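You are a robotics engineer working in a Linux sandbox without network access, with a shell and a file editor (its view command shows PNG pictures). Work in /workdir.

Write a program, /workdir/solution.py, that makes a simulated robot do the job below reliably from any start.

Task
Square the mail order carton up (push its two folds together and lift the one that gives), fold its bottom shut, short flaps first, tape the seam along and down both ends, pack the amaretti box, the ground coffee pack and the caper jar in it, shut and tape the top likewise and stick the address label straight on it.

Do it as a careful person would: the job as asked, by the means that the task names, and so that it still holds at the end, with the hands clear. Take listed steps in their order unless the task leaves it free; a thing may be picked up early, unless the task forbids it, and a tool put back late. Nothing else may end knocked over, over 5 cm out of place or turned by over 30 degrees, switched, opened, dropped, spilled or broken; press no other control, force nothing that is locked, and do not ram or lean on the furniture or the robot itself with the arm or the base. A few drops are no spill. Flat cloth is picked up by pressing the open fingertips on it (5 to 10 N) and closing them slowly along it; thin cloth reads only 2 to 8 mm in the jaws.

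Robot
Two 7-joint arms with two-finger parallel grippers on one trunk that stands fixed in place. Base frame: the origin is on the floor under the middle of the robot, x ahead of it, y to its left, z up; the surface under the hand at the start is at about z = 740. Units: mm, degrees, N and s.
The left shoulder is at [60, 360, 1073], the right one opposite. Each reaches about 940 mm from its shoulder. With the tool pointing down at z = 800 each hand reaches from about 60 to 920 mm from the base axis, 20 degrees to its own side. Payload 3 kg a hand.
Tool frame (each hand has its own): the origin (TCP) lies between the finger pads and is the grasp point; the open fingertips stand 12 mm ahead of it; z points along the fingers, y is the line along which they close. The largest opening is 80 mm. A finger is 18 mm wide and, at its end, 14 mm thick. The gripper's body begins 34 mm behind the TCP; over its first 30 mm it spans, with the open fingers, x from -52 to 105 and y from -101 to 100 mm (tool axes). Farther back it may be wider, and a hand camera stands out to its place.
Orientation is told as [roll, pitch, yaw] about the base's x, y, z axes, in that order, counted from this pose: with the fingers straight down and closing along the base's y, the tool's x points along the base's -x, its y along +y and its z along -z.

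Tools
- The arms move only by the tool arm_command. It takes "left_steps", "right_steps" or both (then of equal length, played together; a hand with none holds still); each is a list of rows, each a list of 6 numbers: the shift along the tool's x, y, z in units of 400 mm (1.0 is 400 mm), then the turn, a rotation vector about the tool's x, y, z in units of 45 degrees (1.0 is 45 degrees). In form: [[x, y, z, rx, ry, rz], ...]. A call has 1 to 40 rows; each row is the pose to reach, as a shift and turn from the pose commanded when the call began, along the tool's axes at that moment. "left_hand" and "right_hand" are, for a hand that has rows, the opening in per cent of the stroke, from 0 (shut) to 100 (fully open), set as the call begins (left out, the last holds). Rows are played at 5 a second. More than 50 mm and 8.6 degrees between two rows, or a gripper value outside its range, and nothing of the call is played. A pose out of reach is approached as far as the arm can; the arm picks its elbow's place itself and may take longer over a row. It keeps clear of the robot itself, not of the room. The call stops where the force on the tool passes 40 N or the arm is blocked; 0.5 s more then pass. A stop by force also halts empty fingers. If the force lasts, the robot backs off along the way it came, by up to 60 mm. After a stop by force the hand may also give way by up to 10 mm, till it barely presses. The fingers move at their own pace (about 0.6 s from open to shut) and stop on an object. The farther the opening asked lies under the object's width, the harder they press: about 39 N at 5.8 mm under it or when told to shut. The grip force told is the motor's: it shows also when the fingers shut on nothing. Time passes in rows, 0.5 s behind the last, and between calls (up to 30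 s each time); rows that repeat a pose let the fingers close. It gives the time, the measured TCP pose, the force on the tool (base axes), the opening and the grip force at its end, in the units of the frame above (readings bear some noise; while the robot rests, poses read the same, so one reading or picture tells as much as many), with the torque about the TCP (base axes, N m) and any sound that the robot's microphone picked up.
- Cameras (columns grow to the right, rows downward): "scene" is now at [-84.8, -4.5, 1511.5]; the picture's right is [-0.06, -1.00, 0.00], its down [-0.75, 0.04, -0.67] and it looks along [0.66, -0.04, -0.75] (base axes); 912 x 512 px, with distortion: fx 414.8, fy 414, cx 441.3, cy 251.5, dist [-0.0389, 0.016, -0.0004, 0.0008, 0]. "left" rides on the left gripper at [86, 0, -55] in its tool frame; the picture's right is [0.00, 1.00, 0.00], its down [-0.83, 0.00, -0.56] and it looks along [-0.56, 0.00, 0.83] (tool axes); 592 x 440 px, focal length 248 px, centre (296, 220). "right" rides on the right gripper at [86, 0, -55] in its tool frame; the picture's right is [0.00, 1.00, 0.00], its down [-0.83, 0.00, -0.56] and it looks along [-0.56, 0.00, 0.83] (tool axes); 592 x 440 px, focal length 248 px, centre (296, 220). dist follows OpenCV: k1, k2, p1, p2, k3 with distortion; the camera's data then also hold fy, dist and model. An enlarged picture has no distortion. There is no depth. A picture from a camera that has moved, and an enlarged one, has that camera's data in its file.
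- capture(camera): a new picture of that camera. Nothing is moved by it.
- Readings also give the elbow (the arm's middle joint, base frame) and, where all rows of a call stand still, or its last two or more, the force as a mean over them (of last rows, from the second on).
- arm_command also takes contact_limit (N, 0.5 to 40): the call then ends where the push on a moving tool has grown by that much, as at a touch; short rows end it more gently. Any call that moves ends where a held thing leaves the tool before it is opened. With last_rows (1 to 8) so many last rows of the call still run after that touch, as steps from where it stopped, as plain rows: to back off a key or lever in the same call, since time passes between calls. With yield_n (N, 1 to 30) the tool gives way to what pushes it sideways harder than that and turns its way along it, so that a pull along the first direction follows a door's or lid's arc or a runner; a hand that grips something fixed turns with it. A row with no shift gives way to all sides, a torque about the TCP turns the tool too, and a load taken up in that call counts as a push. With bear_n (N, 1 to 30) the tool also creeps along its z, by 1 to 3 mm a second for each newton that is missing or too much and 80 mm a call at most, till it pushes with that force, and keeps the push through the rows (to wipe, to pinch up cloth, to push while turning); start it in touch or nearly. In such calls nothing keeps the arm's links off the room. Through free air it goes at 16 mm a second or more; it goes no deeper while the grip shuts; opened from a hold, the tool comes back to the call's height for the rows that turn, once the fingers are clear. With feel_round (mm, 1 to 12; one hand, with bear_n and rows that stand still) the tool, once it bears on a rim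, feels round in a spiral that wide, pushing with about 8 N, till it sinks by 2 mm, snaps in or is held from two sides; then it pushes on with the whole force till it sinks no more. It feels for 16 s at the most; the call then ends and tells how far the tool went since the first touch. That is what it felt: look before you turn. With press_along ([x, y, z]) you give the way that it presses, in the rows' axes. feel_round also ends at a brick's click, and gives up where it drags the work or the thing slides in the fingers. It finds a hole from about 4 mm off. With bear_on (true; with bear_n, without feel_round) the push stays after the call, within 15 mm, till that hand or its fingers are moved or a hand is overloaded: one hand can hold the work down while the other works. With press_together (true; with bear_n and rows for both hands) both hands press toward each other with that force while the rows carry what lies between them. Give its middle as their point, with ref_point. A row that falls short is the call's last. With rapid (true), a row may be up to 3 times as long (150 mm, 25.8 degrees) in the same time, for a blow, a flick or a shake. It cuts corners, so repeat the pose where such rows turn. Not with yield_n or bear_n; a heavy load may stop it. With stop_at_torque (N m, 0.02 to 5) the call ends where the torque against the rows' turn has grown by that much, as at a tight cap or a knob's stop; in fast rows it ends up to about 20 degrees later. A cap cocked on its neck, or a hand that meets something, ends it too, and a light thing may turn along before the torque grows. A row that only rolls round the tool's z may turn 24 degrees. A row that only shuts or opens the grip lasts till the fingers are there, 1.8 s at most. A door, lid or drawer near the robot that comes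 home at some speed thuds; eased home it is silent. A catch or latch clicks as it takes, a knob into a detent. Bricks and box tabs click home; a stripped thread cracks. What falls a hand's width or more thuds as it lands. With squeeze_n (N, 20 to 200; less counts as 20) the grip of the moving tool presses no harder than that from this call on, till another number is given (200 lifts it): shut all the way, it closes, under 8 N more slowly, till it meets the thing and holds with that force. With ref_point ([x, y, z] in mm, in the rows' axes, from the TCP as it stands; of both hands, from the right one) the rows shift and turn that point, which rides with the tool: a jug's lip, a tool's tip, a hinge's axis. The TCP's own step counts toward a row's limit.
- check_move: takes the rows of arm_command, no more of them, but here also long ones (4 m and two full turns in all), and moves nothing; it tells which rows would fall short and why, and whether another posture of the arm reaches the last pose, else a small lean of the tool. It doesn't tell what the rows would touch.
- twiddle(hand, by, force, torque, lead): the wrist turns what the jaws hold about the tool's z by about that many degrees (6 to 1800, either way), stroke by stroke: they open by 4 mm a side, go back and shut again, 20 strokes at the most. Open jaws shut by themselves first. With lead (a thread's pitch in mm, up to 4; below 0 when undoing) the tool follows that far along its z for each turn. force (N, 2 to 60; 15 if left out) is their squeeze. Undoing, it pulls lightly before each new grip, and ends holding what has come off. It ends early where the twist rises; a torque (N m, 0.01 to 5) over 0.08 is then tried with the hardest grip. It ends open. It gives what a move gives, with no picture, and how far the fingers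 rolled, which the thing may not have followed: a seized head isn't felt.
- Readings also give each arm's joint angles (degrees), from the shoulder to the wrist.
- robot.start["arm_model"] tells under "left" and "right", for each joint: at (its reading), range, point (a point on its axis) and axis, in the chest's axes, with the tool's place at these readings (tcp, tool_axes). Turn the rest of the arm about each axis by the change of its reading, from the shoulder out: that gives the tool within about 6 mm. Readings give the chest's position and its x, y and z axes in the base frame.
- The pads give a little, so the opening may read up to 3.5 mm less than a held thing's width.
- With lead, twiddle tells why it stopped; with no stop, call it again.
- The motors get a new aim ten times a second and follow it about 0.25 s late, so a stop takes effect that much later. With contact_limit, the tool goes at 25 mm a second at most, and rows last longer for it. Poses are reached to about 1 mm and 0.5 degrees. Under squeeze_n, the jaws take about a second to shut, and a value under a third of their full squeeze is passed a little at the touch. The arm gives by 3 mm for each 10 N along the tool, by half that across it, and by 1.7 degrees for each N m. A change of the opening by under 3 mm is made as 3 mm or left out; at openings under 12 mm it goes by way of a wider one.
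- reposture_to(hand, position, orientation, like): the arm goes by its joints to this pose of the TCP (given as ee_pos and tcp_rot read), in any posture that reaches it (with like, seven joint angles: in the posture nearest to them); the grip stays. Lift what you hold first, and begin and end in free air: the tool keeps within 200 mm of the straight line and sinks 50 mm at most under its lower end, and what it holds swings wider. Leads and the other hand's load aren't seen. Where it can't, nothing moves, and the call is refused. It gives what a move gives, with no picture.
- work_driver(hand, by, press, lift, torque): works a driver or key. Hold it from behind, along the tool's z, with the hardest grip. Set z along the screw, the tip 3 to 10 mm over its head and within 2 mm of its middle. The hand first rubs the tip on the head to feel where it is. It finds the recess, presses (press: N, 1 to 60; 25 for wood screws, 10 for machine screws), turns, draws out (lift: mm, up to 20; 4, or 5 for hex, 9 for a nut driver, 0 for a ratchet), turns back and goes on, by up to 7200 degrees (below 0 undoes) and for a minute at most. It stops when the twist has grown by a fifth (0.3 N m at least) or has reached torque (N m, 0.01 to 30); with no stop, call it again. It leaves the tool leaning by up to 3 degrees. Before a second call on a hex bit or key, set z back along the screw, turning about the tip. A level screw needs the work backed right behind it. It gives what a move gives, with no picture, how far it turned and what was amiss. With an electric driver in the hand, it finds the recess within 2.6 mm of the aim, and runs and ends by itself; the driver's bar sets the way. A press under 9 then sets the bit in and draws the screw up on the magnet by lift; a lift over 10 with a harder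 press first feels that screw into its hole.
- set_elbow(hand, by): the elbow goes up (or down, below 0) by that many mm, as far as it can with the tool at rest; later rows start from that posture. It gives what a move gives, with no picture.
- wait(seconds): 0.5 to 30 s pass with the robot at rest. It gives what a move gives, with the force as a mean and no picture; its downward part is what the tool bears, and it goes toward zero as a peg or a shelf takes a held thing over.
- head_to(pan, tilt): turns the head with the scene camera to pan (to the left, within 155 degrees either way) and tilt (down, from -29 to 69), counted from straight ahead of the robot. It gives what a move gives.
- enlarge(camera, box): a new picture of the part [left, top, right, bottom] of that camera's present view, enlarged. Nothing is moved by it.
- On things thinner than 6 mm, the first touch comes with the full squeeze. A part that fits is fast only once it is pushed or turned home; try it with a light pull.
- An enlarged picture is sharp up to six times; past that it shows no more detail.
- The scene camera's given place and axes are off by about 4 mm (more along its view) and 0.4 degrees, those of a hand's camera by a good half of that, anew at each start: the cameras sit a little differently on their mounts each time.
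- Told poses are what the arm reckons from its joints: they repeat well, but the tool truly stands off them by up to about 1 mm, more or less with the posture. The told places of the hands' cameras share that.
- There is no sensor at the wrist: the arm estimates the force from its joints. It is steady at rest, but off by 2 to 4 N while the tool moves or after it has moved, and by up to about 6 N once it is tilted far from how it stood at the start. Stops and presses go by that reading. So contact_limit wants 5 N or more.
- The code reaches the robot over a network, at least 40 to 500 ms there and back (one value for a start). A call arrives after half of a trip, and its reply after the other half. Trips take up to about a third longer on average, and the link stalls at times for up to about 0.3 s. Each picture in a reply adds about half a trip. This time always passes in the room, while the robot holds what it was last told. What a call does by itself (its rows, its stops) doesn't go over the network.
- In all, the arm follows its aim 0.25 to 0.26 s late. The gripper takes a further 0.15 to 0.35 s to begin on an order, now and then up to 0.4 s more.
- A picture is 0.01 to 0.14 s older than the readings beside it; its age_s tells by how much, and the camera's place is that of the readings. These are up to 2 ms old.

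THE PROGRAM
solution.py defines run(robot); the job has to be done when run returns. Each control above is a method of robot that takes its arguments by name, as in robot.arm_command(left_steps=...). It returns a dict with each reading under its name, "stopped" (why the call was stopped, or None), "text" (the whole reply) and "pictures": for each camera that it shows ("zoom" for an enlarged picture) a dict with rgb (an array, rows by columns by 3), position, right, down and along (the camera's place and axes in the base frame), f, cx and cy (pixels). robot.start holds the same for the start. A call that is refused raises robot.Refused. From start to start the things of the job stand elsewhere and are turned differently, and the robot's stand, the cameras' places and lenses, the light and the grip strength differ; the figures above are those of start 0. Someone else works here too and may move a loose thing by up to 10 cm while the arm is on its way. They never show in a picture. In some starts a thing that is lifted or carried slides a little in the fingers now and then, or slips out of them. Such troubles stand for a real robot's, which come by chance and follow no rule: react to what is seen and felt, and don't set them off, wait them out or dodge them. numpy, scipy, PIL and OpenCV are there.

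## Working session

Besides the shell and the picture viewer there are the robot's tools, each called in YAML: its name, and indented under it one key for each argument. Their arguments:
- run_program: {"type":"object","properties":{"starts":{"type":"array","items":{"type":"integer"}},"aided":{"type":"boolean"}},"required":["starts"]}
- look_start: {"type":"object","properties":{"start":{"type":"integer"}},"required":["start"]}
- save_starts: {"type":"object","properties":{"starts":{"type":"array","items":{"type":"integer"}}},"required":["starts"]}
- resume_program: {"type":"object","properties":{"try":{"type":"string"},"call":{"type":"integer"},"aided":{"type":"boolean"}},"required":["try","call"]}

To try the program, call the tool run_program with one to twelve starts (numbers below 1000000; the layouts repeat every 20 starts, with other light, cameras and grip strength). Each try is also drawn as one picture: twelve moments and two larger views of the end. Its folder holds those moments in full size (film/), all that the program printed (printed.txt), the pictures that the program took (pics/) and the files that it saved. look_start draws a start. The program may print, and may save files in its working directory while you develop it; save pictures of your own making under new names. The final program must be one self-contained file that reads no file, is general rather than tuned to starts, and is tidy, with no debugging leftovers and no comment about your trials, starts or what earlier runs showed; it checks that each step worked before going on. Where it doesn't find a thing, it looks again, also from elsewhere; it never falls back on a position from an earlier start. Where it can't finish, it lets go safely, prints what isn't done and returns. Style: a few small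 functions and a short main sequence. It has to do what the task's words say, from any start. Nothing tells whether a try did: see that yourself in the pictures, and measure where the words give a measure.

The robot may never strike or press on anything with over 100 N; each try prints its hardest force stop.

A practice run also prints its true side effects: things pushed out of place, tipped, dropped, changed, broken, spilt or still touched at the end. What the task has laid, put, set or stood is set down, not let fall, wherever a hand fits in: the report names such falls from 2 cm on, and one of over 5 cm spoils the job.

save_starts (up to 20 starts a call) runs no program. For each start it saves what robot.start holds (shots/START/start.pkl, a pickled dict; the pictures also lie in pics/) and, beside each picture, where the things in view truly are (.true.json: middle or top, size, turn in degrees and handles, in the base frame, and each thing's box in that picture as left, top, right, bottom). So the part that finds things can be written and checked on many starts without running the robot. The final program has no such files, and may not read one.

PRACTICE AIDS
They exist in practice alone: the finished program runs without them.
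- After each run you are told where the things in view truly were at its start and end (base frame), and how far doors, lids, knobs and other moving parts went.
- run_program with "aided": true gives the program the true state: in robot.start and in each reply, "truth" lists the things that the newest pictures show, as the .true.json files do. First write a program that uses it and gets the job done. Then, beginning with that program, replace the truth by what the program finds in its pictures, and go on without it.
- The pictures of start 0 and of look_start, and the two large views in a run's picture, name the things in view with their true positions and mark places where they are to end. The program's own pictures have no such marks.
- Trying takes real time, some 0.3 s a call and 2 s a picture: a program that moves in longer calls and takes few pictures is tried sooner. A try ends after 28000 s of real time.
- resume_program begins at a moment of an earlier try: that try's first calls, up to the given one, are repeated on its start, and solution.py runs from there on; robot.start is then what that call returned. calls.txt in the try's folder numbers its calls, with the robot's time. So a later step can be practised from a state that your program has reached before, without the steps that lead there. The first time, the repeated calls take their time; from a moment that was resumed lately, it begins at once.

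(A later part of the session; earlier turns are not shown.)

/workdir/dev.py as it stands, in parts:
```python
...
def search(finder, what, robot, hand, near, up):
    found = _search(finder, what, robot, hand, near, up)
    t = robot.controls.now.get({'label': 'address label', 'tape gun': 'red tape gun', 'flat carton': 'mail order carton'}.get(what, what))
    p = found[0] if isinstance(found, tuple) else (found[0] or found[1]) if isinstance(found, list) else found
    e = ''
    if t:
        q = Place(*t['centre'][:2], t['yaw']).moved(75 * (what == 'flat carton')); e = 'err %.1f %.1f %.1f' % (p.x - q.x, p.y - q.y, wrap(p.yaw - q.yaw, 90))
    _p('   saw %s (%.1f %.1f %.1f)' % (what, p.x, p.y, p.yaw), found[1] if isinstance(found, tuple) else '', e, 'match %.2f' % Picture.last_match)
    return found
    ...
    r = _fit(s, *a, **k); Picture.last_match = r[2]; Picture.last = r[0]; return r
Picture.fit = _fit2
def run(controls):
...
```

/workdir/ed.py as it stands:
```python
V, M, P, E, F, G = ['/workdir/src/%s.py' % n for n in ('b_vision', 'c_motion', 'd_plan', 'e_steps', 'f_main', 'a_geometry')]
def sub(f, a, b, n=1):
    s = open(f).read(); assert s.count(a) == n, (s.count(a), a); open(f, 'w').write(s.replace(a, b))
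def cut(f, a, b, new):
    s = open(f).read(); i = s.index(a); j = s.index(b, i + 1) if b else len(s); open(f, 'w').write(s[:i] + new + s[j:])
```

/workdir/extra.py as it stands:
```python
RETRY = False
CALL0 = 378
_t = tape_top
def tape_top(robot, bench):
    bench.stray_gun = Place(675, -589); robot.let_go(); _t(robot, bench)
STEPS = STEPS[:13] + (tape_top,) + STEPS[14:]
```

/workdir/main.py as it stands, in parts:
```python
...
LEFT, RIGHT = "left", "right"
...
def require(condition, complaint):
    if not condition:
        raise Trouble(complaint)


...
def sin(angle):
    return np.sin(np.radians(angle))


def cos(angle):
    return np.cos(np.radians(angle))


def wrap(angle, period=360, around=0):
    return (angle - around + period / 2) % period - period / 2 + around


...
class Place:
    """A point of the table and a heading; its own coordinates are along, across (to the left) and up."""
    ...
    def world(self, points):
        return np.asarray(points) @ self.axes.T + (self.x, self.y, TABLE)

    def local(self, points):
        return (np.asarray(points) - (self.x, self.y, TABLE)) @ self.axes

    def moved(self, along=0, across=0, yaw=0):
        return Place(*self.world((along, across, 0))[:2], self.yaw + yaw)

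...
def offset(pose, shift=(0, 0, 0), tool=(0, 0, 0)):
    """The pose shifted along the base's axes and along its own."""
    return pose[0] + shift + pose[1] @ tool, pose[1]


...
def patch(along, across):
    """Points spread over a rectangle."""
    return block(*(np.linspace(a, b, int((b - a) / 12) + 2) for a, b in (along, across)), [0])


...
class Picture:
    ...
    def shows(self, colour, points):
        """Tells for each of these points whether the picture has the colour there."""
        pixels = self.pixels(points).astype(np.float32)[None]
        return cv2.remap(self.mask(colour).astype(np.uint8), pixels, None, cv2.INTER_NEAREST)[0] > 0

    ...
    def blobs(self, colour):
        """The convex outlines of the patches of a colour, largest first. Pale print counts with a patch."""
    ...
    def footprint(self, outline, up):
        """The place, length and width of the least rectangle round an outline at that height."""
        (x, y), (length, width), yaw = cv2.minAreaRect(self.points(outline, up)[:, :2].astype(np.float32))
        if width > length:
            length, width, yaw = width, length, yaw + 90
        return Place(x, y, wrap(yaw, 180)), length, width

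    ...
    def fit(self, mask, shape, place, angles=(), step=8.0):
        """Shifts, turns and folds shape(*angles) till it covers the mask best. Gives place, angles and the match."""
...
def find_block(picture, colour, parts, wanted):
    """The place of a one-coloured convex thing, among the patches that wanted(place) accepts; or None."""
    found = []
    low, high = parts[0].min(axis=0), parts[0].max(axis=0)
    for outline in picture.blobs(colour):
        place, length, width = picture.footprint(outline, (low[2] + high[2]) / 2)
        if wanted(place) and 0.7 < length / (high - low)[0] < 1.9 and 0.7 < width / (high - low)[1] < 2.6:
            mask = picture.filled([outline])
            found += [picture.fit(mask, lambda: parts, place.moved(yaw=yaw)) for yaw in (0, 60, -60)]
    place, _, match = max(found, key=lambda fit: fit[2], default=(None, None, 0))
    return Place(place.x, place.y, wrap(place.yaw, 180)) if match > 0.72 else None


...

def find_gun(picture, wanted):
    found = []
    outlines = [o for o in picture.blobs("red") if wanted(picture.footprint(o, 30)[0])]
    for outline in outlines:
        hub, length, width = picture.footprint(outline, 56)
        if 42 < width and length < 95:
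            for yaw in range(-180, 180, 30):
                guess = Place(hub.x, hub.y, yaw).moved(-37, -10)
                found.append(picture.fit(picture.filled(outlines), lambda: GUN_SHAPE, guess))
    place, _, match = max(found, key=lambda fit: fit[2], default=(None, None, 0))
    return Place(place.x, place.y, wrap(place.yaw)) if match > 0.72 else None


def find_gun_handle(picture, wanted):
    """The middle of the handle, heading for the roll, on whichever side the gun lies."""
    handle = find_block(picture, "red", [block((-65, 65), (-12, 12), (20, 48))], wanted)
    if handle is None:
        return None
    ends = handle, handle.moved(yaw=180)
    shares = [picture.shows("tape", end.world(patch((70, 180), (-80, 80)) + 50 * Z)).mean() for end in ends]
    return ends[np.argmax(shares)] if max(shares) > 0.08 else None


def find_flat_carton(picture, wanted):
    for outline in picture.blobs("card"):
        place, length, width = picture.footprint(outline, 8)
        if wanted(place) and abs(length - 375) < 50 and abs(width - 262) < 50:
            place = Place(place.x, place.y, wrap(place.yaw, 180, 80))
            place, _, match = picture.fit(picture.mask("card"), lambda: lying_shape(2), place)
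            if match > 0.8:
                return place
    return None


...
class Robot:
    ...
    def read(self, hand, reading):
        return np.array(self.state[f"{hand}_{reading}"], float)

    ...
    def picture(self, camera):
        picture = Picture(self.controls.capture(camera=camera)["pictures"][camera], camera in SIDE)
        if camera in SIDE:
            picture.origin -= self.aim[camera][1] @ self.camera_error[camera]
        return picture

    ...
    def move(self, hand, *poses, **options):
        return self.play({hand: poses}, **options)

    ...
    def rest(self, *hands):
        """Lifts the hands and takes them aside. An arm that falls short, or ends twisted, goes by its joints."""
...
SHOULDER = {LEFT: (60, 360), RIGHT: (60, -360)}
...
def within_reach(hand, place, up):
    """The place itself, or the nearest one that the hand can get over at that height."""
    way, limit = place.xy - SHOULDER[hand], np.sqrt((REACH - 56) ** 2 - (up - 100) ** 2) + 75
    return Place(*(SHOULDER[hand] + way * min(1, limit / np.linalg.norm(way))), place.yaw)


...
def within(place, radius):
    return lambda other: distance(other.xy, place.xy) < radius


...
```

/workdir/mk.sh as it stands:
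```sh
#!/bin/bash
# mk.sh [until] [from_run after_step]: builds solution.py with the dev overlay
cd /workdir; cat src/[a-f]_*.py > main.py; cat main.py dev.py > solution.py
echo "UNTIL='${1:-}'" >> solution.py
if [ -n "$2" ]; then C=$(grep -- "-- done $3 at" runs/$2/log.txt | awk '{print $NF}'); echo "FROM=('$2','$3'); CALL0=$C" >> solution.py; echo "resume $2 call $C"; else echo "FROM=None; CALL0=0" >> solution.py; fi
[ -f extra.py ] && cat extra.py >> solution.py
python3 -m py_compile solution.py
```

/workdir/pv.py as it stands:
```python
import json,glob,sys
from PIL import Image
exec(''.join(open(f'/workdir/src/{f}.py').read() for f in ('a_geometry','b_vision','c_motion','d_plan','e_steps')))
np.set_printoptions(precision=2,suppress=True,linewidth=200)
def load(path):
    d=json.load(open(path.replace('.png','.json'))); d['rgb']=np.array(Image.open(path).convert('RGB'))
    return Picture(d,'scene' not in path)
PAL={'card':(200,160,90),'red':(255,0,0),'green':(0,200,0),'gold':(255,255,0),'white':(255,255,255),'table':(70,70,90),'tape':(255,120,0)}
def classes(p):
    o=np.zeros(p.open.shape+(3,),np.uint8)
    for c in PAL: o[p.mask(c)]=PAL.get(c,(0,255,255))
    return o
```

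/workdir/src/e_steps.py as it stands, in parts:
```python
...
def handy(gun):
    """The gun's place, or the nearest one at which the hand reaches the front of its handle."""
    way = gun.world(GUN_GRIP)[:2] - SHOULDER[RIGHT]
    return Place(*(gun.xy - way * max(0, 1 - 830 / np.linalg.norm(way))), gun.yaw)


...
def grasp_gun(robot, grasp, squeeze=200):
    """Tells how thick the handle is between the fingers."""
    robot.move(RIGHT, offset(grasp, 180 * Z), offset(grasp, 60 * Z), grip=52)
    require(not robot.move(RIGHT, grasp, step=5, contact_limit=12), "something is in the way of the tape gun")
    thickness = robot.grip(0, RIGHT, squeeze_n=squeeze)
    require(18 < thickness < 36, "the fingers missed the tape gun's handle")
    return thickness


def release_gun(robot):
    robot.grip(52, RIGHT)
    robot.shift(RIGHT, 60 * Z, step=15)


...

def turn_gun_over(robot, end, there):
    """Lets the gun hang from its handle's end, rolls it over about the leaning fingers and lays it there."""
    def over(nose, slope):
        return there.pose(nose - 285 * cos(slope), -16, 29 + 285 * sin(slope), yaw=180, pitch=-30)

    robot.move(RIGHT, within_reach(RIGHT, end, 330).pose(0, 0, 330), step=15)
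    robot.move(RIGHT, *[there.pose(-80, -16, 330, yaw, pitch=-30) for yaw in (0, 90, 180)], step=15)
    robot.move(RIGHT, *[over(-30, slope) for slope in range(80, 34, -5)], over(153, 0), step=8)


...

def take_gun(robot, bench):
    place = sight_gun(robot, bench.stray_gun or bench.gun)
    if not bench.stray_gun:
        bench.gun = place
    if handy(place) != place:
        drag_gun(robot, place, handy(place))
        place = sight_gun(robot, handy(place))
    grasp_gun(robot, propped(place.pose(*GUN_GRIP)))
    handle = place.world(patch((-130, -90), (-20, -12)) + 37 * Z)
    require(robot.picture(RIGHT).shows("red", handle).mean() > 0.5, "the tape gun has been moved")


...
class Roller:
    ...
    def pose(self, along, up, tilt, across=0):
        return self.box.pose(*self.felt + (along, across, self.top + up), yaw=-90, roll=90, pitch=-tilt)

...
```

```bash
cd /workdir && python3 - <<'E'
from ed import *
cut(E, 'def turn_gun_over', 'def take_gun', '''def swing_gun(robot, end, there, roll):
    """Lets the gun hang from its handle's end, rolls it about the leaning fingers and lays it there."""
    def over(nose, slope):
        return there.pose(nose - 285 * cos(slope), -16, 29 + 285 * sin(slope), yaw=roll, pitch=-30)

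    robot.move(RIGHT, within_reach(RIGHT, end, 330).pose(0, 0, 330), there.pose(-80, -16, 330), step=15)
    robot.move(RIGHT, *[there.pose(-80, -16, 330, yaw, pitch=-30) for yaw in (0, roll)], step=15)
    robot.move(RIGHT, *[over(-30, slope) for slope in range(80, 34, -5)], over(153, 0), step=8)


def right_stray_gun(robot, bench):
    """Looks for the gun that slipped out, and brings it round till it lies on its plate, nose ahead."""
    def finder(picture):
        handle = find_gun_handle(picture, within(bench.stray_gun, 350))
        return handle and (handle, find_gun(picture, within(handle, 120)))

    for _ in range(3):
        for _ in range(2):  # the second look is from over the handle, which may slope
            viewpoint = Place(*bench.stray_gun.xy, wrap(bench.stray_gun.yaw, 180, 20)).moved(-40)
            handle, gun = search(finder, "tape gun", robot, RIGHT, viewpoint, 280)
            bench.stray_gun, backward = handle, abs(wrap(handle.yaw - 20)) > 90
            if gun and not backward:
                return
        end = Place(*handle.moved(-45).xy, wrap(handle.yaw, 180, 20))
        if grasp_gun(robot, end.pose(0, 0, 23), squeeze=20) > 28:  # it stands on edge
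            robot.move(RIGHT, end.pose(0, 0, 65), end.pose(0, 0, 65, roll=40), step=6)
        else:
            bench.stray_gun = Place(*handy(bench.gun).xy, -30)
            swing_gun(robot, end, bench.stray_gun, 180 * (bool(gun) == backward))
        release_gun(robot)
        robot.rest(RIGHT)


''')
sub(E, '18 < thickness < 36', '18 < thickness < 42')
sub(V, '''    place, _, match = max(found, key=lambda fit: fit[2], default=(None, None, 0))
    return Place(place.x, place.y, wrap(place.yaw)) if match > 0.72 else None''', '''    place, _, match = max(found, key=lambda fit: fit[2], default=(None, None, 0))
    return Place(place.x, place.y, wrap(place.yaw)) if match > 0.72 and shows_handle(picture, place) else None''')
sub(V, '''def find_gun(picture, wanted):''', '''def shows_handle(picture, gun):
    return picture.shows("red", gun.world(patch((-130, -90), (-20, -12)) + 33 * Z)).mean() > 0.5


def find_gun(picture, wanted):''')
sub(E, '''    handle = place.world(patch((-130, -90), (-20, -12)) + 37 * Z)
    require(robot.picture(RIGHT).shows("red", handle).mean() > 0.5, "the tape gun has been moved")''', '''    require(shows_handle(robot.picture(RIGHT), place), "the tape gun has been moved")''')
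E
cat > tgun.py <<'E'
from pv import *
import re
n=0;bad=[]
for f in sorted(glob.glob('runs/07[34]_*/log.txt')):
    d=f[:-8]; T=json.load(open(d+'/truth.json')); L=open(f).read()
    calls=re.findall(r'\[(\d+)\] picture right.*\n(?:   shows.*\n)*   saw tape gun',L)[:1]
    for c,cam in [(c,'right') for c in calls]+[(re.search(r'\[(\d+)\] picture scene',L)[1],'scene')]:
        p=load('%s/p%03d_%s.png'%(d,int(c),cam)); g=find_gun(p,lambda q:q.y<-300 and 400<q.x<1000); n+=1
        if g is None: bad.append((d,c,cam))
        elif cam=='right' and find_gun_handle(p,within(g,350)) is None: bad.append((d,c,'handle'))
print(n,bad)
p=load('runs/080_start26/p406_right.png'); print(find_gun(p,lambda q:True),find_gun_handle(p,lambda q:True))
E
python3 tgun.py; sed -i "s/isinstance(found, tuple) else (found\[0\] or found\[1\]) if isinstance(found, list) else found/isinstance(found, tuple) else found/" dev.py; ./mk.sh stick_label 077_start26 turn_carton_askew
```

```text
38 []
None Place(x=np.float64(723.3348388671875), y=np.float64(-574.0713500976562), yaw=np.float64(222.62479782104492))
resume 077_start26 call 369
```

resume_program:
  try: "077_start26"
  call: 378
  aided: true

```text
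start 26: the program ran to its end; ended at 864 s after 23 calls; force stops 0; side effects: parcel gun is still touched; ground coffee pack was let fall 3 cm into its place; picture: runs/081_start26/film.png
truly, at the start (base frame, mm): mail order carton middle [618.0, -215.0, 742.0], turned -107.0 degrees; amaretti box middle [522.0, 37.0, 765.0], turned -124.0 degrees; mail order carton inside top [570.0, -200.0, 818.0], turned -107.0 degrees; ground coffee pack middle [553.0, 217.0, 762.0], turned -10.0 degrees; caper jar middle [698.0, 210.0, 770.0], turned -43.0 degrees; address label middle [755.0, 39.0, 815.0], turned -96.0 degrees; mail order carton back bottom flap middle [484.0, -331.0, 751.0], turned to 0.0 degrees (shut 90.0, open 0.0); mail order carton right bottom flap middle [478.0, -366.0, 744.0], turned to -0.0 degrees (shut 90.0, open 0.0); mail order carton back wall middle [574.0, -358.0, 751.0], turned to 178.0 degrees (shut 90.0, open 0.0); mail order carton front bottom flap middle [528.0, -188.0, 742.0], turned to 0.0 degrees (shut 90.0, open 0.0); mail order carton left bottom flap middle [542.0, -155.0, 748.0], turned to 0.0 degrees (shut 90.0, open 0.0); label feeder middle [781.0, 36.0, 777.0], turned -96.0 degrees; mail order carton left wall middle [628.0, -181.0, 748.0], turned to 2.0 degrees (shut 90.0, open 0.0); mail order carton back top flap middle [664.0, -386.0, 751.0], turned to 0.0 degrees (shut 90.0, open 0.0); mail order carton front top flap middle [707.0, -242.0, 742.0], turned to 0.0 degrees (shut 90.0, open 0.0); mail order carton left top flap middle [714.0, -207.0, 748.0], turned to 0.0 degrees (shut 90.0, open 0.0)
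truly, at the end (base frame, mm): mail order carton middle [520.0, -99.0, 797.0], turned 22.0 degrees; caper jar middle [577.0, -210.0, 773.0], turned -68.0 degrees; address label middle [755.0, 39.0, 815.0], turned -96.0 degrees; red tape gun middle [671.0, -635.0, 803.0], turned -129.0 degrees; carton leaflet middle [876.0, -297.0, 873.0], turned -87.0 degrees; mail order carton back wall middle [583.0, -239.0, 797.0], turned to 92.5 degrees (shut 90.0, open 0.0); mail order carton back top flap middle [572.0, -213.0, 879.0], turned to 47.1 degrees (shut 90.0, open 0.0); mail order carton back bottom flap middle [568.0, -204.0, 742.0], turned to 90.0 degrees (shut 90.0, open 0.0); mail order carton right top flap middle [620.0, -143.0, 850.0], turned to 88.6 degrees (shut 90.0, open 0.0); mail order carton right bottom flap middle [620.0, -143.0, 745.0], turned to 89.7 degrees (shut 90.0, open 0.0); mail order carton right wall middle [655.0, -128.0, 797.0], turned to 87.5 degrees (shut 90.0, open 0.0); mail order carton left top flap middle [482.0, -195.0, 850.0], turned to 88.4 degrees (shut 90.0, open 0.0)
truly, parts that move: mail order carton back bottom flap turns from 90 (shut) to 0 (open) degrees: 0 at the start, 0 to 90 on the way, 90 at the end; mail order carton right bottom flap turns from 90 (shut) to 0 (open) degrees: -0 at the start, -0 to 89.7 on the way, 89.7 at the end; mail order carton back wall turns from 90 (shut) to 0 (open) degrees: 178 at the start, 92.5 to 178 on the way, 92.5 at the end; mail order carton front bottom flap turns from 90 (shut) to 0 (open) degrees: 0 at the start, 0 to 0 on the way, 0 at the end; mail order carton left bottom flap turns from 90 (shut) to 0 (open) degrees: 0 at the start, 0 to 0 on the way, 0 at the end; mail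 order carton left wall turns from 90 (shut) to 0 (open) degrees: 2 at the start, 2 to 87.5 on the way, 87.5 at the end; mail order carton back top flap turns from 90 (shut) to 0 (open) degrees: 0 at the start, 0 to 47.1 on the way, 47.1 at the end; mail order carton front top flap turns from 90 (shut) to 0 (open) degrees: 0 at the start, 0 to 0 on the way, 0 at the end
FAILED in tape_top call 400 OutOfReach('a pose is out of reach')
clock 864.1 real 34 s
```

```bash
cd /workdir && cat > lq.sh <<'E'
#!/bin/bash
# lq.sh run from to [width]: lines of a log
grep -v "^  File\|^    \|shows" /workdir/runs/$1*/log.txt | sed 's/  */ /g; s/\[ /[/g; s/ \]/]/g; s/\. / /g; s/ t=[0-9]*//; s/the commanded pose.*//' | sed -n "/^\[$2\]/,/^\[$3\]/p" | cut -c1-${4:-150}
E
chmod +x lq.sh; ./lq.sh 081 387 401
```

```text
[387] search:571 r p[636.4 -588.6 1019.9] r[0 0 0] F[-0.5 0.3 0.6] T[-11 -1 21] o12.2 g0 e1353 
[388] picture right btf=47 bw=92 gun[705.0, -653.0, 789.0] y-114 t90 h[743.0, -567.0, 772.0]
 saw tape gun (742.0 -576.9 261.2) None err 37.0 76.1 15.2 match 0.85
[389] search:571 r p[736 -616.2 1021.3] r[0 0 82] F[-2.2 0.1 0.6] T[-9 -23 10] o12.2 g0 e1285 
[390] picture right gun[705.0, -653.0, 789.0] y-114 t90 h[743.0, -567.0, 772.0]
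[391] search:571 r p[723.5 -704.3 1020.] r[0 0 81] F[-1.9 -0.2 0.] T[-4 -11 10] o12.2 g0 e1257 
[392] picture right gun[705.0, -653.0, 789.0] y-114 t90 h[743.0, -567.0, 772.0]
[393] search:571 r p[628.3 -599.4 1020.5] r[0 0 81] F[-0.8 1.4 1.5] T[-23 -5 8] o12.2 g0 e1358 
[394] picture right btf=47 bw=92 gun[705.0, -653.0, 789.0] y-114 t90 h[743.0, -567.0, 772.0]
[395] search:571 r p[788.9 -612.9 1021.3] r[0 0 81] F[0.4 0.6 1.2] T[-15 -1 -3] o12.2 g0 e1222 
[396] picture right gun[705.0, -653.0, 789.0] y-114 t90 h[743.0, -567.0, 772.0]
 saw tape gun (732.4 -572.5 227.5) None err 27.4 80.5 -18.5 match 0.73
[397] grasp_gun:1076 r p[763.9 -538.4 824.] r[0 0 48] F[-0.6 -0.7 -0.1] T[5 -5 15] o52.1 g0 e1213 
[398] grasp_gun:1077 r p[764.1 -538.7 764.2] r[0 0 48] F[-1.1 0.8 0.3] T[-20 -10 6] o52.1 g0 e1179 
[399] grasp_gun:1078 r p[764.2 -538.7 763.9] r[0 0 48] F[-1.2 -0.1 0.8] T[-13 -11 22] o38.8 g16 e1179 
[400] right_stray_gun:1120 r p[762 -538.4 806.3] r[24 0 47] F[-0.7 1.5 1.] T[-28 -7 18] o33.8 g17 e1049 
Traceback (most recent call last):
<run_path>.OutOfReach: a pose is out of reach

[401] picture scene btf=47 bw=92 ltf=88 rbf=89 rtf=88 rw=87 gun[671.0, -635.0, 803.0] y-129 t114 h[736.0, -566.0, 805.0]
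```

```bash
cd /workdir && python3 - <<'E'
from ed import *
cut(V, 'def find_gun_handle', 'def find_flat_carton', '''def find_gun_handle(picture, wanted):
    """The middle of the handle, heading for the roll, on whichever side the gun lies."""
    for outline in picture.blobs("red"):
        handle, length, width = picture.footprint(outline, 32)
        if wanted(handle) and 105 < length < 175 and width < 60:
            ends = handle, handle.moved(yaw=180)
            shares = [picture.shows("tape", end.world(patch((70, 180), (-80, 80)) + 50 * Z)).mean() for end in ends]
            if max(shares) > 0.08:
                return ends[np.argmax(shares)]
    return None


''')
sub(E, '''            robot.move(RIGHT, end.pose(0, 0, 65), end.pose(0, 0, 65, roll=40), step=6)''',
'''            homeward = -np.sign(end.local((*SHOULDER[RIGHT], 0))[1])
            robot.move(RIGHT, end.pose(0, 0, 65), end.pose(0, 0, 65, roll=40 * homeward), step=6)''')
sub(E, 'offset(grasp, 60 * Z), grip=52)', 'offset(grasp, 60 * Z), grip=58)')
E
python3 - <<'E'
from pv import *
for f in ['074_start28/p%d'%c for c in (392,394,396,398,400)]+['077_start26/p371','077_start26/p340']+['081_start26/p%d'%c for c in (388,390,392,394,396)]+['080_start26/p%d'%c for c in (390,392,394,396,406)]:
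    p=load('runs/%s_right.png'%f)
    w=within(Place(714,-639),350); h=find_gun_handle(p,w)
    print(f,find_gun(p,w) is not None,h and np.round([h.x,h.y,wrap(h.yaw)]),[np.round(p.footprint(o,32)[1:]) for o in p.blobs('red')[:2]])
E
```

```text
074_start28/p392 False [ 654. -719.   38.] [array([130.,  30.]), array([66., 22.])]
074_start28/p394 False [ 655. -717.   36.] [array([133.,  36.]), array([64., 23.])]
074_start28/p396 False [ 655. -717.   37.] [array([134.,  38.]), array([65., 22.])]
074_start28/p398 False [ 653. -722.   39.] [array([125.,  25.]), array([69., 23.])]
074_start28/p400 False [ 650. -723.   38.] [array([117.,  27.]), array([71., 27.])]
077_start26/p371 False [ 667. -644.    9.] [array([123.,  25.]), array([68., 23.])]
077_start26/p340 True [ 676. -635.    1.] [array([137.,  26.]), array([78., 77.])]
081_start26/p388 False [ 746. -574.  -99.] [array([125.,  45.]), array([45.,  6.])]
081_start26/p390 False [ 735. -568. -119.] [array([121.,  50.]), array([57.,  7.])]
081_start26/p392 False [ 731. -562. -117.] [array([108.,  56.]), array([79., 12.])]
081_start26/p394 False [ 740. -571. -107.] [array([115.,  43.])]
081_start26/p396 False [ 729. -569. -124.] [array([132.,  58.]), array([73., 17.])]
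080_start26/p390 False [ 734. -583. -111.] [array([153.,  51.])]
080_start26/p392 False [ 734. -588. -110.] [array([170.,  49.])]
080_start26/p394 False [ 734. -585. -118.] [array([160.,  52.])]
080_start26/p396 False [ 740. -584. -104.] [array([150.,  47.]), array([22.,  3.])]
080_start26/p406 False [ 720. -576. -136.] [array([142.,  32.]), array([79., 78.])]
```

```bash
cd /workdir && ./mk.sh stick_label 077_start26 turn_carton_askew
```

```text
resume 077_start26 call 369
```

resume_program:
  try: "077_start26"
  call: 378
  aided: true

```text
start 26: the program ran to its end; ended at 842 s after 11 calls; force stops 0; side effects: ground coffee pack was let fall 3 cm into its place; picture: runs/082_start26/film.png
truly, at the start (base frame, mm): mail order carton middle [618.0, -215.0, 742.0], turned -107.0 degrees; amaretti box middle [522.0, 37.0, 765.0], turned -124.0 degrees; mail order carton inside top [570.0, -200.0, 818.0], turned -107.0 degrees; ground coffee pack middle [553.0, 217.0, 762.0], turned -10.0 degrees; caper jar middle [698.0, 210.0, 770.0], turned -43.0 degrees; address label middle [755.0, 39.0, 815.0], turned -96.0 degrees; mail order carton back bottom flap middle [484.0, -331.0, 751.0], turned to 0.0 degrees (shut 90.0, open 0.0); mail order carton right bottom flap middle [478.0, -366.0, 744.0], turned to -0.0 degrees (shut 90.0, open 0.0); mail order carton back wall middle [574.0, -358.0, 751.0], turned to 178.0 degrees (shut 90.0, open 0.0); mail order carton front bottom flap middle [528.0, -188.0, 742.0], turned to 0.0 degrees (shut 90.0, open 0.0); mail order carton left bottom flap middle [542.0, -155.0, 748.0], turned to 0.0 degrees (shut 90.0, open 0.0); label feeder middle [781.0, 36.0, 777.0], turned -96.0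 degrees; mail order carton left wall middle [628.0, -181.0, 748.0], turned to 2.0 degrees (shut 90.0, open 0.0); mail order carton back top flap middle [664.0, -386.0, 751.0], turned to 0.0 degrees (shut 90.0, open 0.0); mail order carton front top flap middle [707.0, -242.0, 742.0], turned to 0.0 degrees (shut 90.0, open 0.0); mail order carton left top flap middle [714.0, -207.0, 748.0], turned to 0.0 degrees (shut 90.0, open 0.0)
truly, at the end (base frame, mm): mail order carton middle [520.0, -99.0, 797.0], turned 22.0 degrees; caper jar middle [577.0, -210.0, 773.0], turned -68.0 degrees; address label middle [755.0, 39.0, 815.0], turned -96.0 degrees; red tape gun middle [705.0, -653.0, 789.0], turned -114.0 degrees; mail order carton back top flap middle [572.0, -213.0, 879.0], turned to 47.1 degrees (shut 90.0, open 0.0); mail order carton back wall middle [583.0, -239.0, 797.0], turned to 92.5 degrees (shut 90.0, open 0.0); carton leaflet middle [876.0, -297.0, 873.0], turned -87.0 degrees
truly, parts that move: mail order carton back bottom flap turns from 90 (shut) to 0 (open) degrees: 0 at the start, 0 to 0 on the way, 0 at the end; mail order carton right bottom flap turns from 90 (shut) to 0 (open) degrees: -0 at the start, -0 to -0 on the way, -0 at the end; mail order carton back wall turns from 90 (shut) to 0 (open) degrees: 178 at the start, 92.5 to 178 on the way, 92.5 at the end; mail order carton front bottom flap turns from 90 (shut) to 0 (open) degrees: 0 at the start, 0 to 0 on the way, 0 at the end; mail order carton left bottom flap turns from 90 (shut) to 0 (open) degrees: 0 at the start, 0 to 0 on the way, 0 at the end; mail order carton left wall turns from 90 (shut) to 0 (open) degrees: 2 at the start, 2 to 87.5 on the way, 87.5 at the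 end; mail order carton back top flap turns from 90 (shut) to 0 (open) degrees: 0 at the start, 0 to 47.1 on the way, 47.1 at the end; mail order carton front top flap turns from 90 (shut) to 0 (open) degrees: 0 at the start, 0 to 0 on the way, 0 at the end
FAILED in tape_top call 388 AttributeError("type object 'Picture' has no attribute 'last_match'")
clock 842.0 real 15 s
```

```bash
cd /workdir && sed -i 's/^Picture.fit = _fit2/Picture.fit = _fit2; Picture.last_match = 0/' dev.py && ./mk.sh stick_label 077_start26 turn_carton_askew
```

```text
resume 077_start26 call 369
```

resume_program:
  try: "077_start26"
  call: 378
  aided: true

```text
start 26: the program ran to its end; ended at 1266 s after 196 calls; force stops 0; side effects: ground coffee pack was let fall 3 cm into its place; picture: runs/083_start26/film.png
truly, at the start (base frame, mm): mail order carton middle [618.0, -215.0, 742.0], turned -107.0 degrees; amaretti box middle [522.0, 37.0, 765.0], turned -124.0 degrees; mail order carton inside top [570.0, -200.0, 818.0], turned -107.0 degrees; ground coffee pack middle [553.0, 217.0, 762.0], turned -10.0 degrees; caper jar middle [698.0, 210.0, 770.0], turned -43.0 degrees; address label middle [755.0, 39.0, 815.0], turned -96.0 degrees; mail order carton back bottom flap middle [484.0, -331.0, 751.0], turned to 0.0 degrees (shut 90.0, open 0.0); mail order carton right bottom flap middle [478.0, -366.0, 744.0], turned to -0.0 degrees (shut 90.0, open 0.0); mail order carton back wall middle [574.0, -358.0, 751.0], turned to 178.0 degrees (shut 90.0, open 0.0); mail order carton front bottom flap middle [528.0, -188.0, 742.0], turned to 0.0 degrees (shut 90.0, open 0.0); mail order carton left bottom flap middle [542.0, -155.0, 748.0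], turned to 0.0 degrees (shut 90.0, open 0.0); label feeder middle [781.0, 36.0, 777.0], turned -96.0 degrees; mail order carton left wall middle [628.0, -181.0, 748.0], turned to 2.0 degrees (shut 90.0, open 0.0); mail order carton back top flap middle [664.0, -386.0, 751.0], turned to 0.0 degrees (shut 90.0, open 0.0); mail order carton front top flap middle [707.0, -242.0, 742.0], turned to 0.0 degrees (shut 90.0, open 0.0); mail order carton left top flap middle [714.0, -207.0, 748.0], turned to 0.0 degrees (shut 90.0, open 0.0)
truly, at the end (base frame, mm): mail order carton middle [528.0, -128.0, 797.0], turned 22.0 degrees; address label middle [544.0, -164.0, 855.0], turned -67.0 degrees; mail order carton left top flap middle [491.0, -224.0, 849.0], turned to 89.9 degrees (shut 90.0, open 0.0); mail order carton back top flap middle [577.0, -232.0, 853.0], turned to 90.2 degrees (shut 90.0, open 0.0); mail order carton left wall middle [456.0, -240.0, 797.0], turned to 87.5 degrees (shut 90.0, open 0.0); mail order carton back wall middle [592.0, -267.0, 797.0], turned to 92.5 degrees (shut 90.0, open 0.0)
truly, parts that move: mail order carton back bottom flap turns from 90 (shut) to 0 (open) degrees: 0 at the start, 0 to 90 on the way, 90 at the end; mail order carton right bottom flap turns from 90 (shut) to 0 (open) degrees: -0 at the start, -0 to 89.7 on the way, 89.7 at the end; mail order carton back wall turns from 90 (shut) to 0 (open) degrees: 178 at the start, 92.5 to 178 on the way, 92.5 at the end; mail order carton front bottom flap turns from 90 (shut) to 0 (open) degrees: 0 at the start, 0 to 90 on the way, 90 at the end; mail order carton left bottom flap turns from 90 (shut) to 0 (open) degrees: 0 at the start, 0 to 0 on the way, 0 at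 the end; mail order carton left wall turns from 90 (shut) to 0 (open) degrees: 2 at the start, 2 to 87.5 on the way, 87.5 at the end; mail order carton back top flap turns from 90 (shut) to 0 (open) degrees: 0 at the start, 0 to 90.3 on the way, 90.2 at the end; mail order carton front top flap turns from 90 (shut) to 0 (open) degrees: 0 at the start, 0 to 90.3 on the way, 90.2 at the end
reached stick_label call 574
clock 1265.7 real 488 s
```

```bash
cd /workdir && ./lq.sh 083 387 575 170 | grep -v "hold_long\|rest\| push \|run_tape\|picture right" | head -90; grep "push" runs/083_start26/log.txt | tail -22 | awk '{printf "%s ", $2} END {print ""}'; grep "push" runs/083_start26/log.txt | tail -1
```

```text
[387] search:573 r p[634.8 -587.7 1020.6] r[0 0 0] F[-1.4 1.3 1.] T[-12 -7 0] o12.2 g0 e1354 
 saw tape gun (742.7 -577.6 261.2) None err 37.7 75.4 15.2 match 0.00
[389] search:573 r p[736.3 -615.8 1020.5] r[0 0 82] F[-0.7 0.6 0.6] T[-11 -3 4] o12.2 g0 e1285 
 saw tape gun (736.3 -570.6 243.5) None err 31.3 82.4 -2.5 match 0.00
[391] grasp_gun:1078 r p[755.9 -528.3 823.4] r[0 0 64] F[-1.6 0.9 1.3] T[-17 -9 4] o57.8 g0 e1224 
[392] grasp_gun:1079 r p[755.7 -528.6 762.8] r[0 0 64] F[-1.7 -0.4 1.] T[-5 -12 3] o57.8 g0 e1188 
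[393] grasp_gun:1080 r p[755.9 -528.8 762.9] r[0 0 64] F[-0.8 -1.1 1.1] T[5 -2 20] o35.0 g19 e1188 
[394] right_stray_gun:1123 r p[755.7 -527.7 804.9] r[-40 0 64] F[-0.4 0.5 -0.5] T[8 -25 11] o33.8 g16 e1220 
[395] release_gun:1086 r p[755.6 -528.2 805.2] r[-40 0 64] F[-1.7 0.5 0.9] T[-11 -12 6] o52.1 g0 e1220 
[396] release_gun:1087 r p[755.5 -528.3 865.1] r[-40 0 64] F[-1.8 -0.1 -0.2] T[-4 -17 12] o52.1 g0 e1261 
[399] search:573 r p[717.4 -607.6 1019.7] r[0 0 63] F[-0.7 -0.4 1.3] T[2 -10 5] o52.1 g0 e1300 
 saw tape gun (745.2 -583.0 200.3) None err 78.2 46.0 0.3 match 0.00
[401] search:573 r p[707.1 -597.9 1019.8] r[0 0 20] F[-0.2 -0.5 -0.1] T[5 9 1] o52.1 g0 e1307 
 saw tape gun (745.8 -583.6 199.5) None err 78.8 45.4 -0.5 match 0.00
[403] grasp_gun:1078 r p[786.7 -570.4 821.5] r[0 0 19] F[0.3 0.5 0.5] T[-8 3 14] o57.8 g0 e1171 
[404] grasp_gun:1079 r p[788.4 -567.8 763.5] r[0 0 20] F[0.1 0.2 0.6] T[-10 12 7] o57.8 g0 e1137 
[405] grasp_gun:1080 r p[788.4 -567.9 763.5] r[0 0 20] F[-0.1 -0.1 1.2] T[10 21 -7] o22.0 g18 e1136 
[406] swing_gun:1102 r p[679.8 -592.7 1070.] r[0 0 -30] F[-1.6 0.8 -4.4] T[-1 -37 15] o22.0 g19 e1331 
[407] swing_gun:1103 r p[679.5 -592.5 1070.] r[0 -30 -30] F[-1.5 -1.2 -3.9] T[14 -8 11] o22.0 g18 e1370 
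[408] swing_gun:1104 r p[525.1 -503.4 926.6] r[0 -30 -30] F[-1.5 0.6 -0.9] T[17 -5 12] o22.0 g19 e1386 
[409] swing_gun:1104 r p[635.8 -567 769.6] r[0 -30 -30] F[-0.5 0.4 3.4] T[-13 -1 2] o22.0 g19 e1238 
[410] release_gun:1086 r p[634.5 -566.9 769.7] r[0 -30 -30] F[0.4 -0.8 1.9] T[5 7 2] o52.1 g0 e1238 
[411] release_gun:1087 r p[634.8 -566.7 829.6] r[0 -30 -30] F[-0.9 -0.6 0.1] T[-1 -9 0] o52.1 g0 e1298 
[413] search:573 r p[722.5 -599 1019.2] r[0 0 -30] F[-0.8 0.6 -0.2] T[-8 -9 -1] o52.1 g0 e1301 
 saw tape gun (680.9 -593.9 -29.5) None err -71.1 59.1 0.5 match 0.00
[415] search:573 r p[648.1 -573.6 1020.2] r[0 0 -29] F[-1.2 0.2 -0.2] T[0 -6 1] o52.1 g0 e1353 
 saw tape gun (681.2 -595.4 -29.8) None err -70.8 57.6 0.2 match 0.00
[417] grasp_gun:1078 r p[642.8 -573.2 823.7] r[0 0 -29] F[-0.6 0.1 0.9] T[0 -8 6] o58.1 g0 e1290 
[418] grasp_gun:1079 r p[643.1 -573 762.9] r[0 0 -29] F[-0.4 0.1 0.6] T[4 3 3] o58.1 g0 e1257 
[419] grasp_gun:1080 r p[643.2 -572.8 763.1] r[0 0 -30] F[-0.8 1.2 1.5] T[-18 1 8] o22.0 g18 e1257 
[420] swing_gun:1102 r p[679.6 -592.4 1070.1] r[0 0 -30] F[-1 -0.3 -2.6] T[17 -3 9] o22.0 g18 e1340 
[421] swing_gun:1103 r p[679.6 -592.8 1070.1] r[-1 30 150] F[-1.1 0.3 -4.8] T[-3 5 6] o22.0 g18 e1370 
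[422] swing_gun:1104 r p[524.8 -503.9 928.7] r[0 30 150] F[-2.7 -0.6 1.9] T[-25 -22 12] o22.0 g18 e1387 
[423] swing_gun:1104 r p[634.3 -567.1 769.6] r[0 30 150] F[-1.8 0.1 -0.1] T[-15 -32 14] o22.0 g18 e1237 
[424] release_gun:1086 r p[635 -566.6 769.3] r[0 30 150] F[-1.1 0.1 -0.8] T[-4 -11 6] o52.1 g0 e1236 
[425] release_gun:1087 r p[634.5 -566.8 829.1] r[0 30 150] F[-1.4 -1.4 -0.6] T[7 -12 16] o52.1 g0 e1278 
[428] search:573 r p[500.3 -193.5 1138.1] r[0 0 24] F[-2.4 0.8 0.1] T[-10 -20 5] o52.1 g0 e1400 
 saw carton (551.0 -170.0 22.8) [91.1 90 40.6] match 0.98
 held at (556.8 -166.2 22.4) match 0.91
[440] search:573 r p[722.5 -598.1 1019.4] r[0 0 -30] F[0.4 0.5 -0.6] T[2 13 -2] o52.1 g0 e1286 
 saw tape gun (767.9 -625.6 -30.0) err -0.1 -1.6 0.0 match 0.70
[442] grasp_gun:1078 r p[726.1 -618 829.2] r[0 -18 -30] F[-0.9 0.9 1.] T[-9 -14 5] o58.1 g0 e1234 
[443] grasp_gun:1079 r p[726.5 -617.8 768.9] r[0 -18 -30] F[-0.9 -0.7 0.8] T[4 -3 16] o58.1 g0 e1196 
[444] grasp_gun:1080 r p[726.1 -617.8 768.7] r[0 -18 -30] F[-0.3 -0.2 0.8] T[-21 13 17] o22.0 g23 e1197 
[446] using_gun:1158 r p[725.7 -617.5 838.6] r[0 -18 -30] F[-1.5 -1.3 -5.3] T[7 22 14] o22.0 g24 e1239 
[449] _pu:1597 r p[704.8 -105.1 989.] r[0 72 -67] F[-2.4 1.5 -5.8] T[-2 2 16] o22.0 g24 e1236 
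[450] _pu:1597 r p[703 -105.5 989.4] r[0 72 -67] F[-2.6 1.4 -6.] T[-11 5 12] o22.0 g24 e1237 
[451] _pu:1597 r p[701.6 -106.5 989.6] r[0 72 -67] F[-1.5 2.6 -5.5] T[-9 8 23] o22.0 g23 e1239 
[452] _pu:1597 r p[700.5 -107.1 989.] r[0 72 -67] F[-3.5 2.3 -6.2] T[-6 3 1] o22.0 g24 e1240 
[453] _pu:1597 r p[698.8 -107.8 989.6] r[0 72 -67] F[-2.1 1.6 -7.3] T[6 17 10] o22.0 g24 e1242 
[454] _pu:1597 r p[697.5 -108.1 988.7] r[0 72 -67] F[-0.7 -0.1 -6.3] T[0 10 18] o22.0 g24 e1243 
[455] _pu:1597 r p[696.3 -108.5 989.6] r[2 72 -66] F[0.7 1.3 -5.7] T[3 -14 25] o22.0 g23 e1244 
[456] _pu:1597 r p[695.4 -108.9 989.7] r[3 72 -65] F[0.6 2.6 -6.] T[10 -37 15] o22.0 g24 e1246 
[457] _pu:1597 r p[694.3 -109.7 989.1] r[4 72 -64] F[0.8 2.5 -5.3] T[12 -51 6] o22.0 g24 e1248 
[458] _pu:1597 r p[693.2 -109.8 990.] r[4 72 -64] F[0.9 3.5 -5.4] T[13 -51 8] o22.0 g24 e1249 
[459] _pu:1597 r p[692 -110 990.2] r[4 72 -63] F[2.1 1.8 -5.7] T[31 -43 21] o22.0 g24 e1250 
[460] _pu:1597 r p[690.6 -110.6 997.8] r[4 72 -63] F[1.6 1.9 -6.4] T[42 -56 12] o22.0 g23 e1254 
[461] _pu:1597 r p[689.5 -111.1 1006.8] r[4 72 -63] F[1.5 2.6 -6.9] T[39 -54 23] o22.4 g24 e1259 
[462] _pu:1597 r p[688.3 -111.6 1015.7] r[4 72 -63] F[2.1 3.4 -6.9] T[28 -52 20] o22.4 g24 e1263 
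[463] _pu:1597 r p[687.9 -112.2 1025.] r[5 72 -63] F[2.9 2.8 -6.3] T[42 -65 17] o22.4 g24 e1267 
[465] _pu:1597 r p[644.8 -130.8 1060.6] r[30 70 -39] F[-0.3 1.4 -6.7] T[2 21 14] o22.0 g24 e1317 
[466] _pu:1597 r p[644.6 -130.6 1059.9] r[30 70 -39] F[-0.6 2.3 -6.3] T[0 19 14] o22.0 g24 e1317 
[467] _pu:1597 r p[644.4 -130.3 1057.8] r[30 70 -39] F[-1.4 0.4 -6.8] T[4 20 8] o22.0 g23 e1316 
[468] _pu:1597 r p[644.3 -130.4 1056.1] r[30 70 -39] F[-1.8 0.9 -6.3] T[-1 10 7] o22.0 g23 e1317 
[469] _pu:1597 r p[644.6 -130.4 1054.8] r[30 70 -39] F[-2.4 0.8 -5.9] T[-2 5 6] o22.0 g24 e1316 
[470] _pu:1597 r p[644.3 -129.9 1053.3] r[30 70 -39] F[-2.1 1 -5.6] T[-1 -1 4] o22.0 g23 e1316 
[471] _pu:1597 r p[644.7 -130.4 1052.] r[30 70 -39] F[-1.8 2.8 -5.8] T[-6 2 25] o22.0 g24 e1315 
[472] _pu:1597 r p[644.6 -130.3 1051.7] r[30 70 -39] F[-1.7 2.8 -1.1] T[-12 2 27] o22.0 g24 e1315 
[473] _pu:1597 r p[644.5 -130.3 1051.7] r[30 70 -39] F[-1.7 3.1 0.6] T[-10 1 27] o22.0 g24 e1314 
[474] _pu:1597 r p[644.5 -130.3 1051.7] r[30 70 -39] F[-1.7 3.2 0.5] T[-8 1 27] o22.0 g23 e1314 
[475] _pu:1597 r p[644.5 -130.3 1051.7] r[30 70 -39] F[-1.7 3.1 0.7] T[-9 -1 27] o22.0 g23 e1314 
[476] _pu:1597 r p[644.5 -130.3 1051.7] r[30 70 -39] F[-1.8 3.1 0.6] T[-9 1 26] o22.0 g23 e1314 
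[477] _pu:1597 r p[639.1 -132.6 1051.7] r[30 70 -38] F[-0.7 1.8 -0.2] T[17 -1 14] o22.0 g23 e1319 
[478] _pu:1597 r p[633.5 -135.3 1051.2] r[31 69 -38] F[-0.2 2.9 6.2] T[-1 -21 18] o22.0 g23 e1322 
[479] _pu:1597 r p[628.2 -137.7 1051.5] r[32 69 -37] F[-0.9 2 6.] T[15 -14 21] o22.0 g24 e1326 
[490] _pu:1597 r p[266.6 -289.5 926.3] r[85 15 4] F[-2.4 1.5 -7.4] T[6 19 1] o22.0 g23 e1388 
[491] _pu:1597 r p[267.5 -288.8 926.5] r[85 16 4] F[-2.6 1.2 -7.9] T[3 27 5] o22.0 g23 e1388 
[492] _pu:1597 r p[269.1 -287.8 926.] r[85 16 4] F[-2.7 1.5 -7.6] T[-1 23 7] o22.0 g24 e1388 
[493] _pu:1597 r p[270.3 -287 925.9] r[85 16 4] F[-2.7 1.6 -5.9] T[-13 21 8] o22.0 g24 e1386 
[494] _pu:1597 r p[272 -287.3 926.3] r[85 15 4] F[-2.4 1.2 -7.2] T[-4 16 4] o22.0 g24 e1387 
[495] _pu:1597 r p[273.4 -286.2 926.3] r[85 15 4] F[-2.5 -0.7 -8.1] T[6 14 1] o22.0 g23 e1387 
[496] _pu:1597 r p[274.4 -286.3 926.6] r[85 15 4] F[-2.6 -0.6 -7.6] T[7 17 0] o22.0 g23 e1387 
[497] _pu:1597 r p[276.1 -285.2 926.] r[85 16 4] F[-2.8 1.4 -8.4] T[4 21 -1] o22.0 g24 e1386 
[498] _pu:1597 r p[277.6 -284.7 926.2] r[85 15 4] F[-2.3 1.1 -7.4] T[-2 12 5] o22.0 g24 e1386 
[499] _pu:1597 r p[279.1 -284.1 926.1] r[85 16 4] F[-2.5 2.4 -6.1] T[-15 13 -3] o22.0 g24 e1387 
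[500] _pu:1597 r p[280.6 -283.3 926.5] r[85 16 4] F[-1.4 1.8 -6.4] T[-14 16 15] o22.0 g24 e1385 
[501] _pu:1597 r p[281.6 -283.5 926.3] r[85 16 4] F[-2.8 1 -7.5] T[-3 19 -5] o22.0 g24 e1386 
[502] _pu:1597 r p[283.1 -282.6 926.1] r[85 16 4] F[-3.5 1.2 -7.7] T[3 26 -1] o22.0 g24 e1386 
[503] _pu:1597 r p[283.6 -282.4 926.5] r[85 16 4] F[-8 -1.3 -5.7] T[-31 49 -15] o22.0 g24 e1386 
[504] _pu:1597 r p[283.7 -282.3 926.6] r[85 16 4] F[-7.7 -1.2 -5.6] T[-30 49 -11] o22.0 g23 e1386 
1.7 2.2 2.1 2.1 1.8 2.2 2.4 2.1 1.6 1.6 1.1 2.2 2.8 7.6 7.4 7.2 7.3 5.5 7.9 7.7 6.6 7.8 
   push 7.8 at (-122, -49, 74) [ 0.1  0.  -0. ]
```

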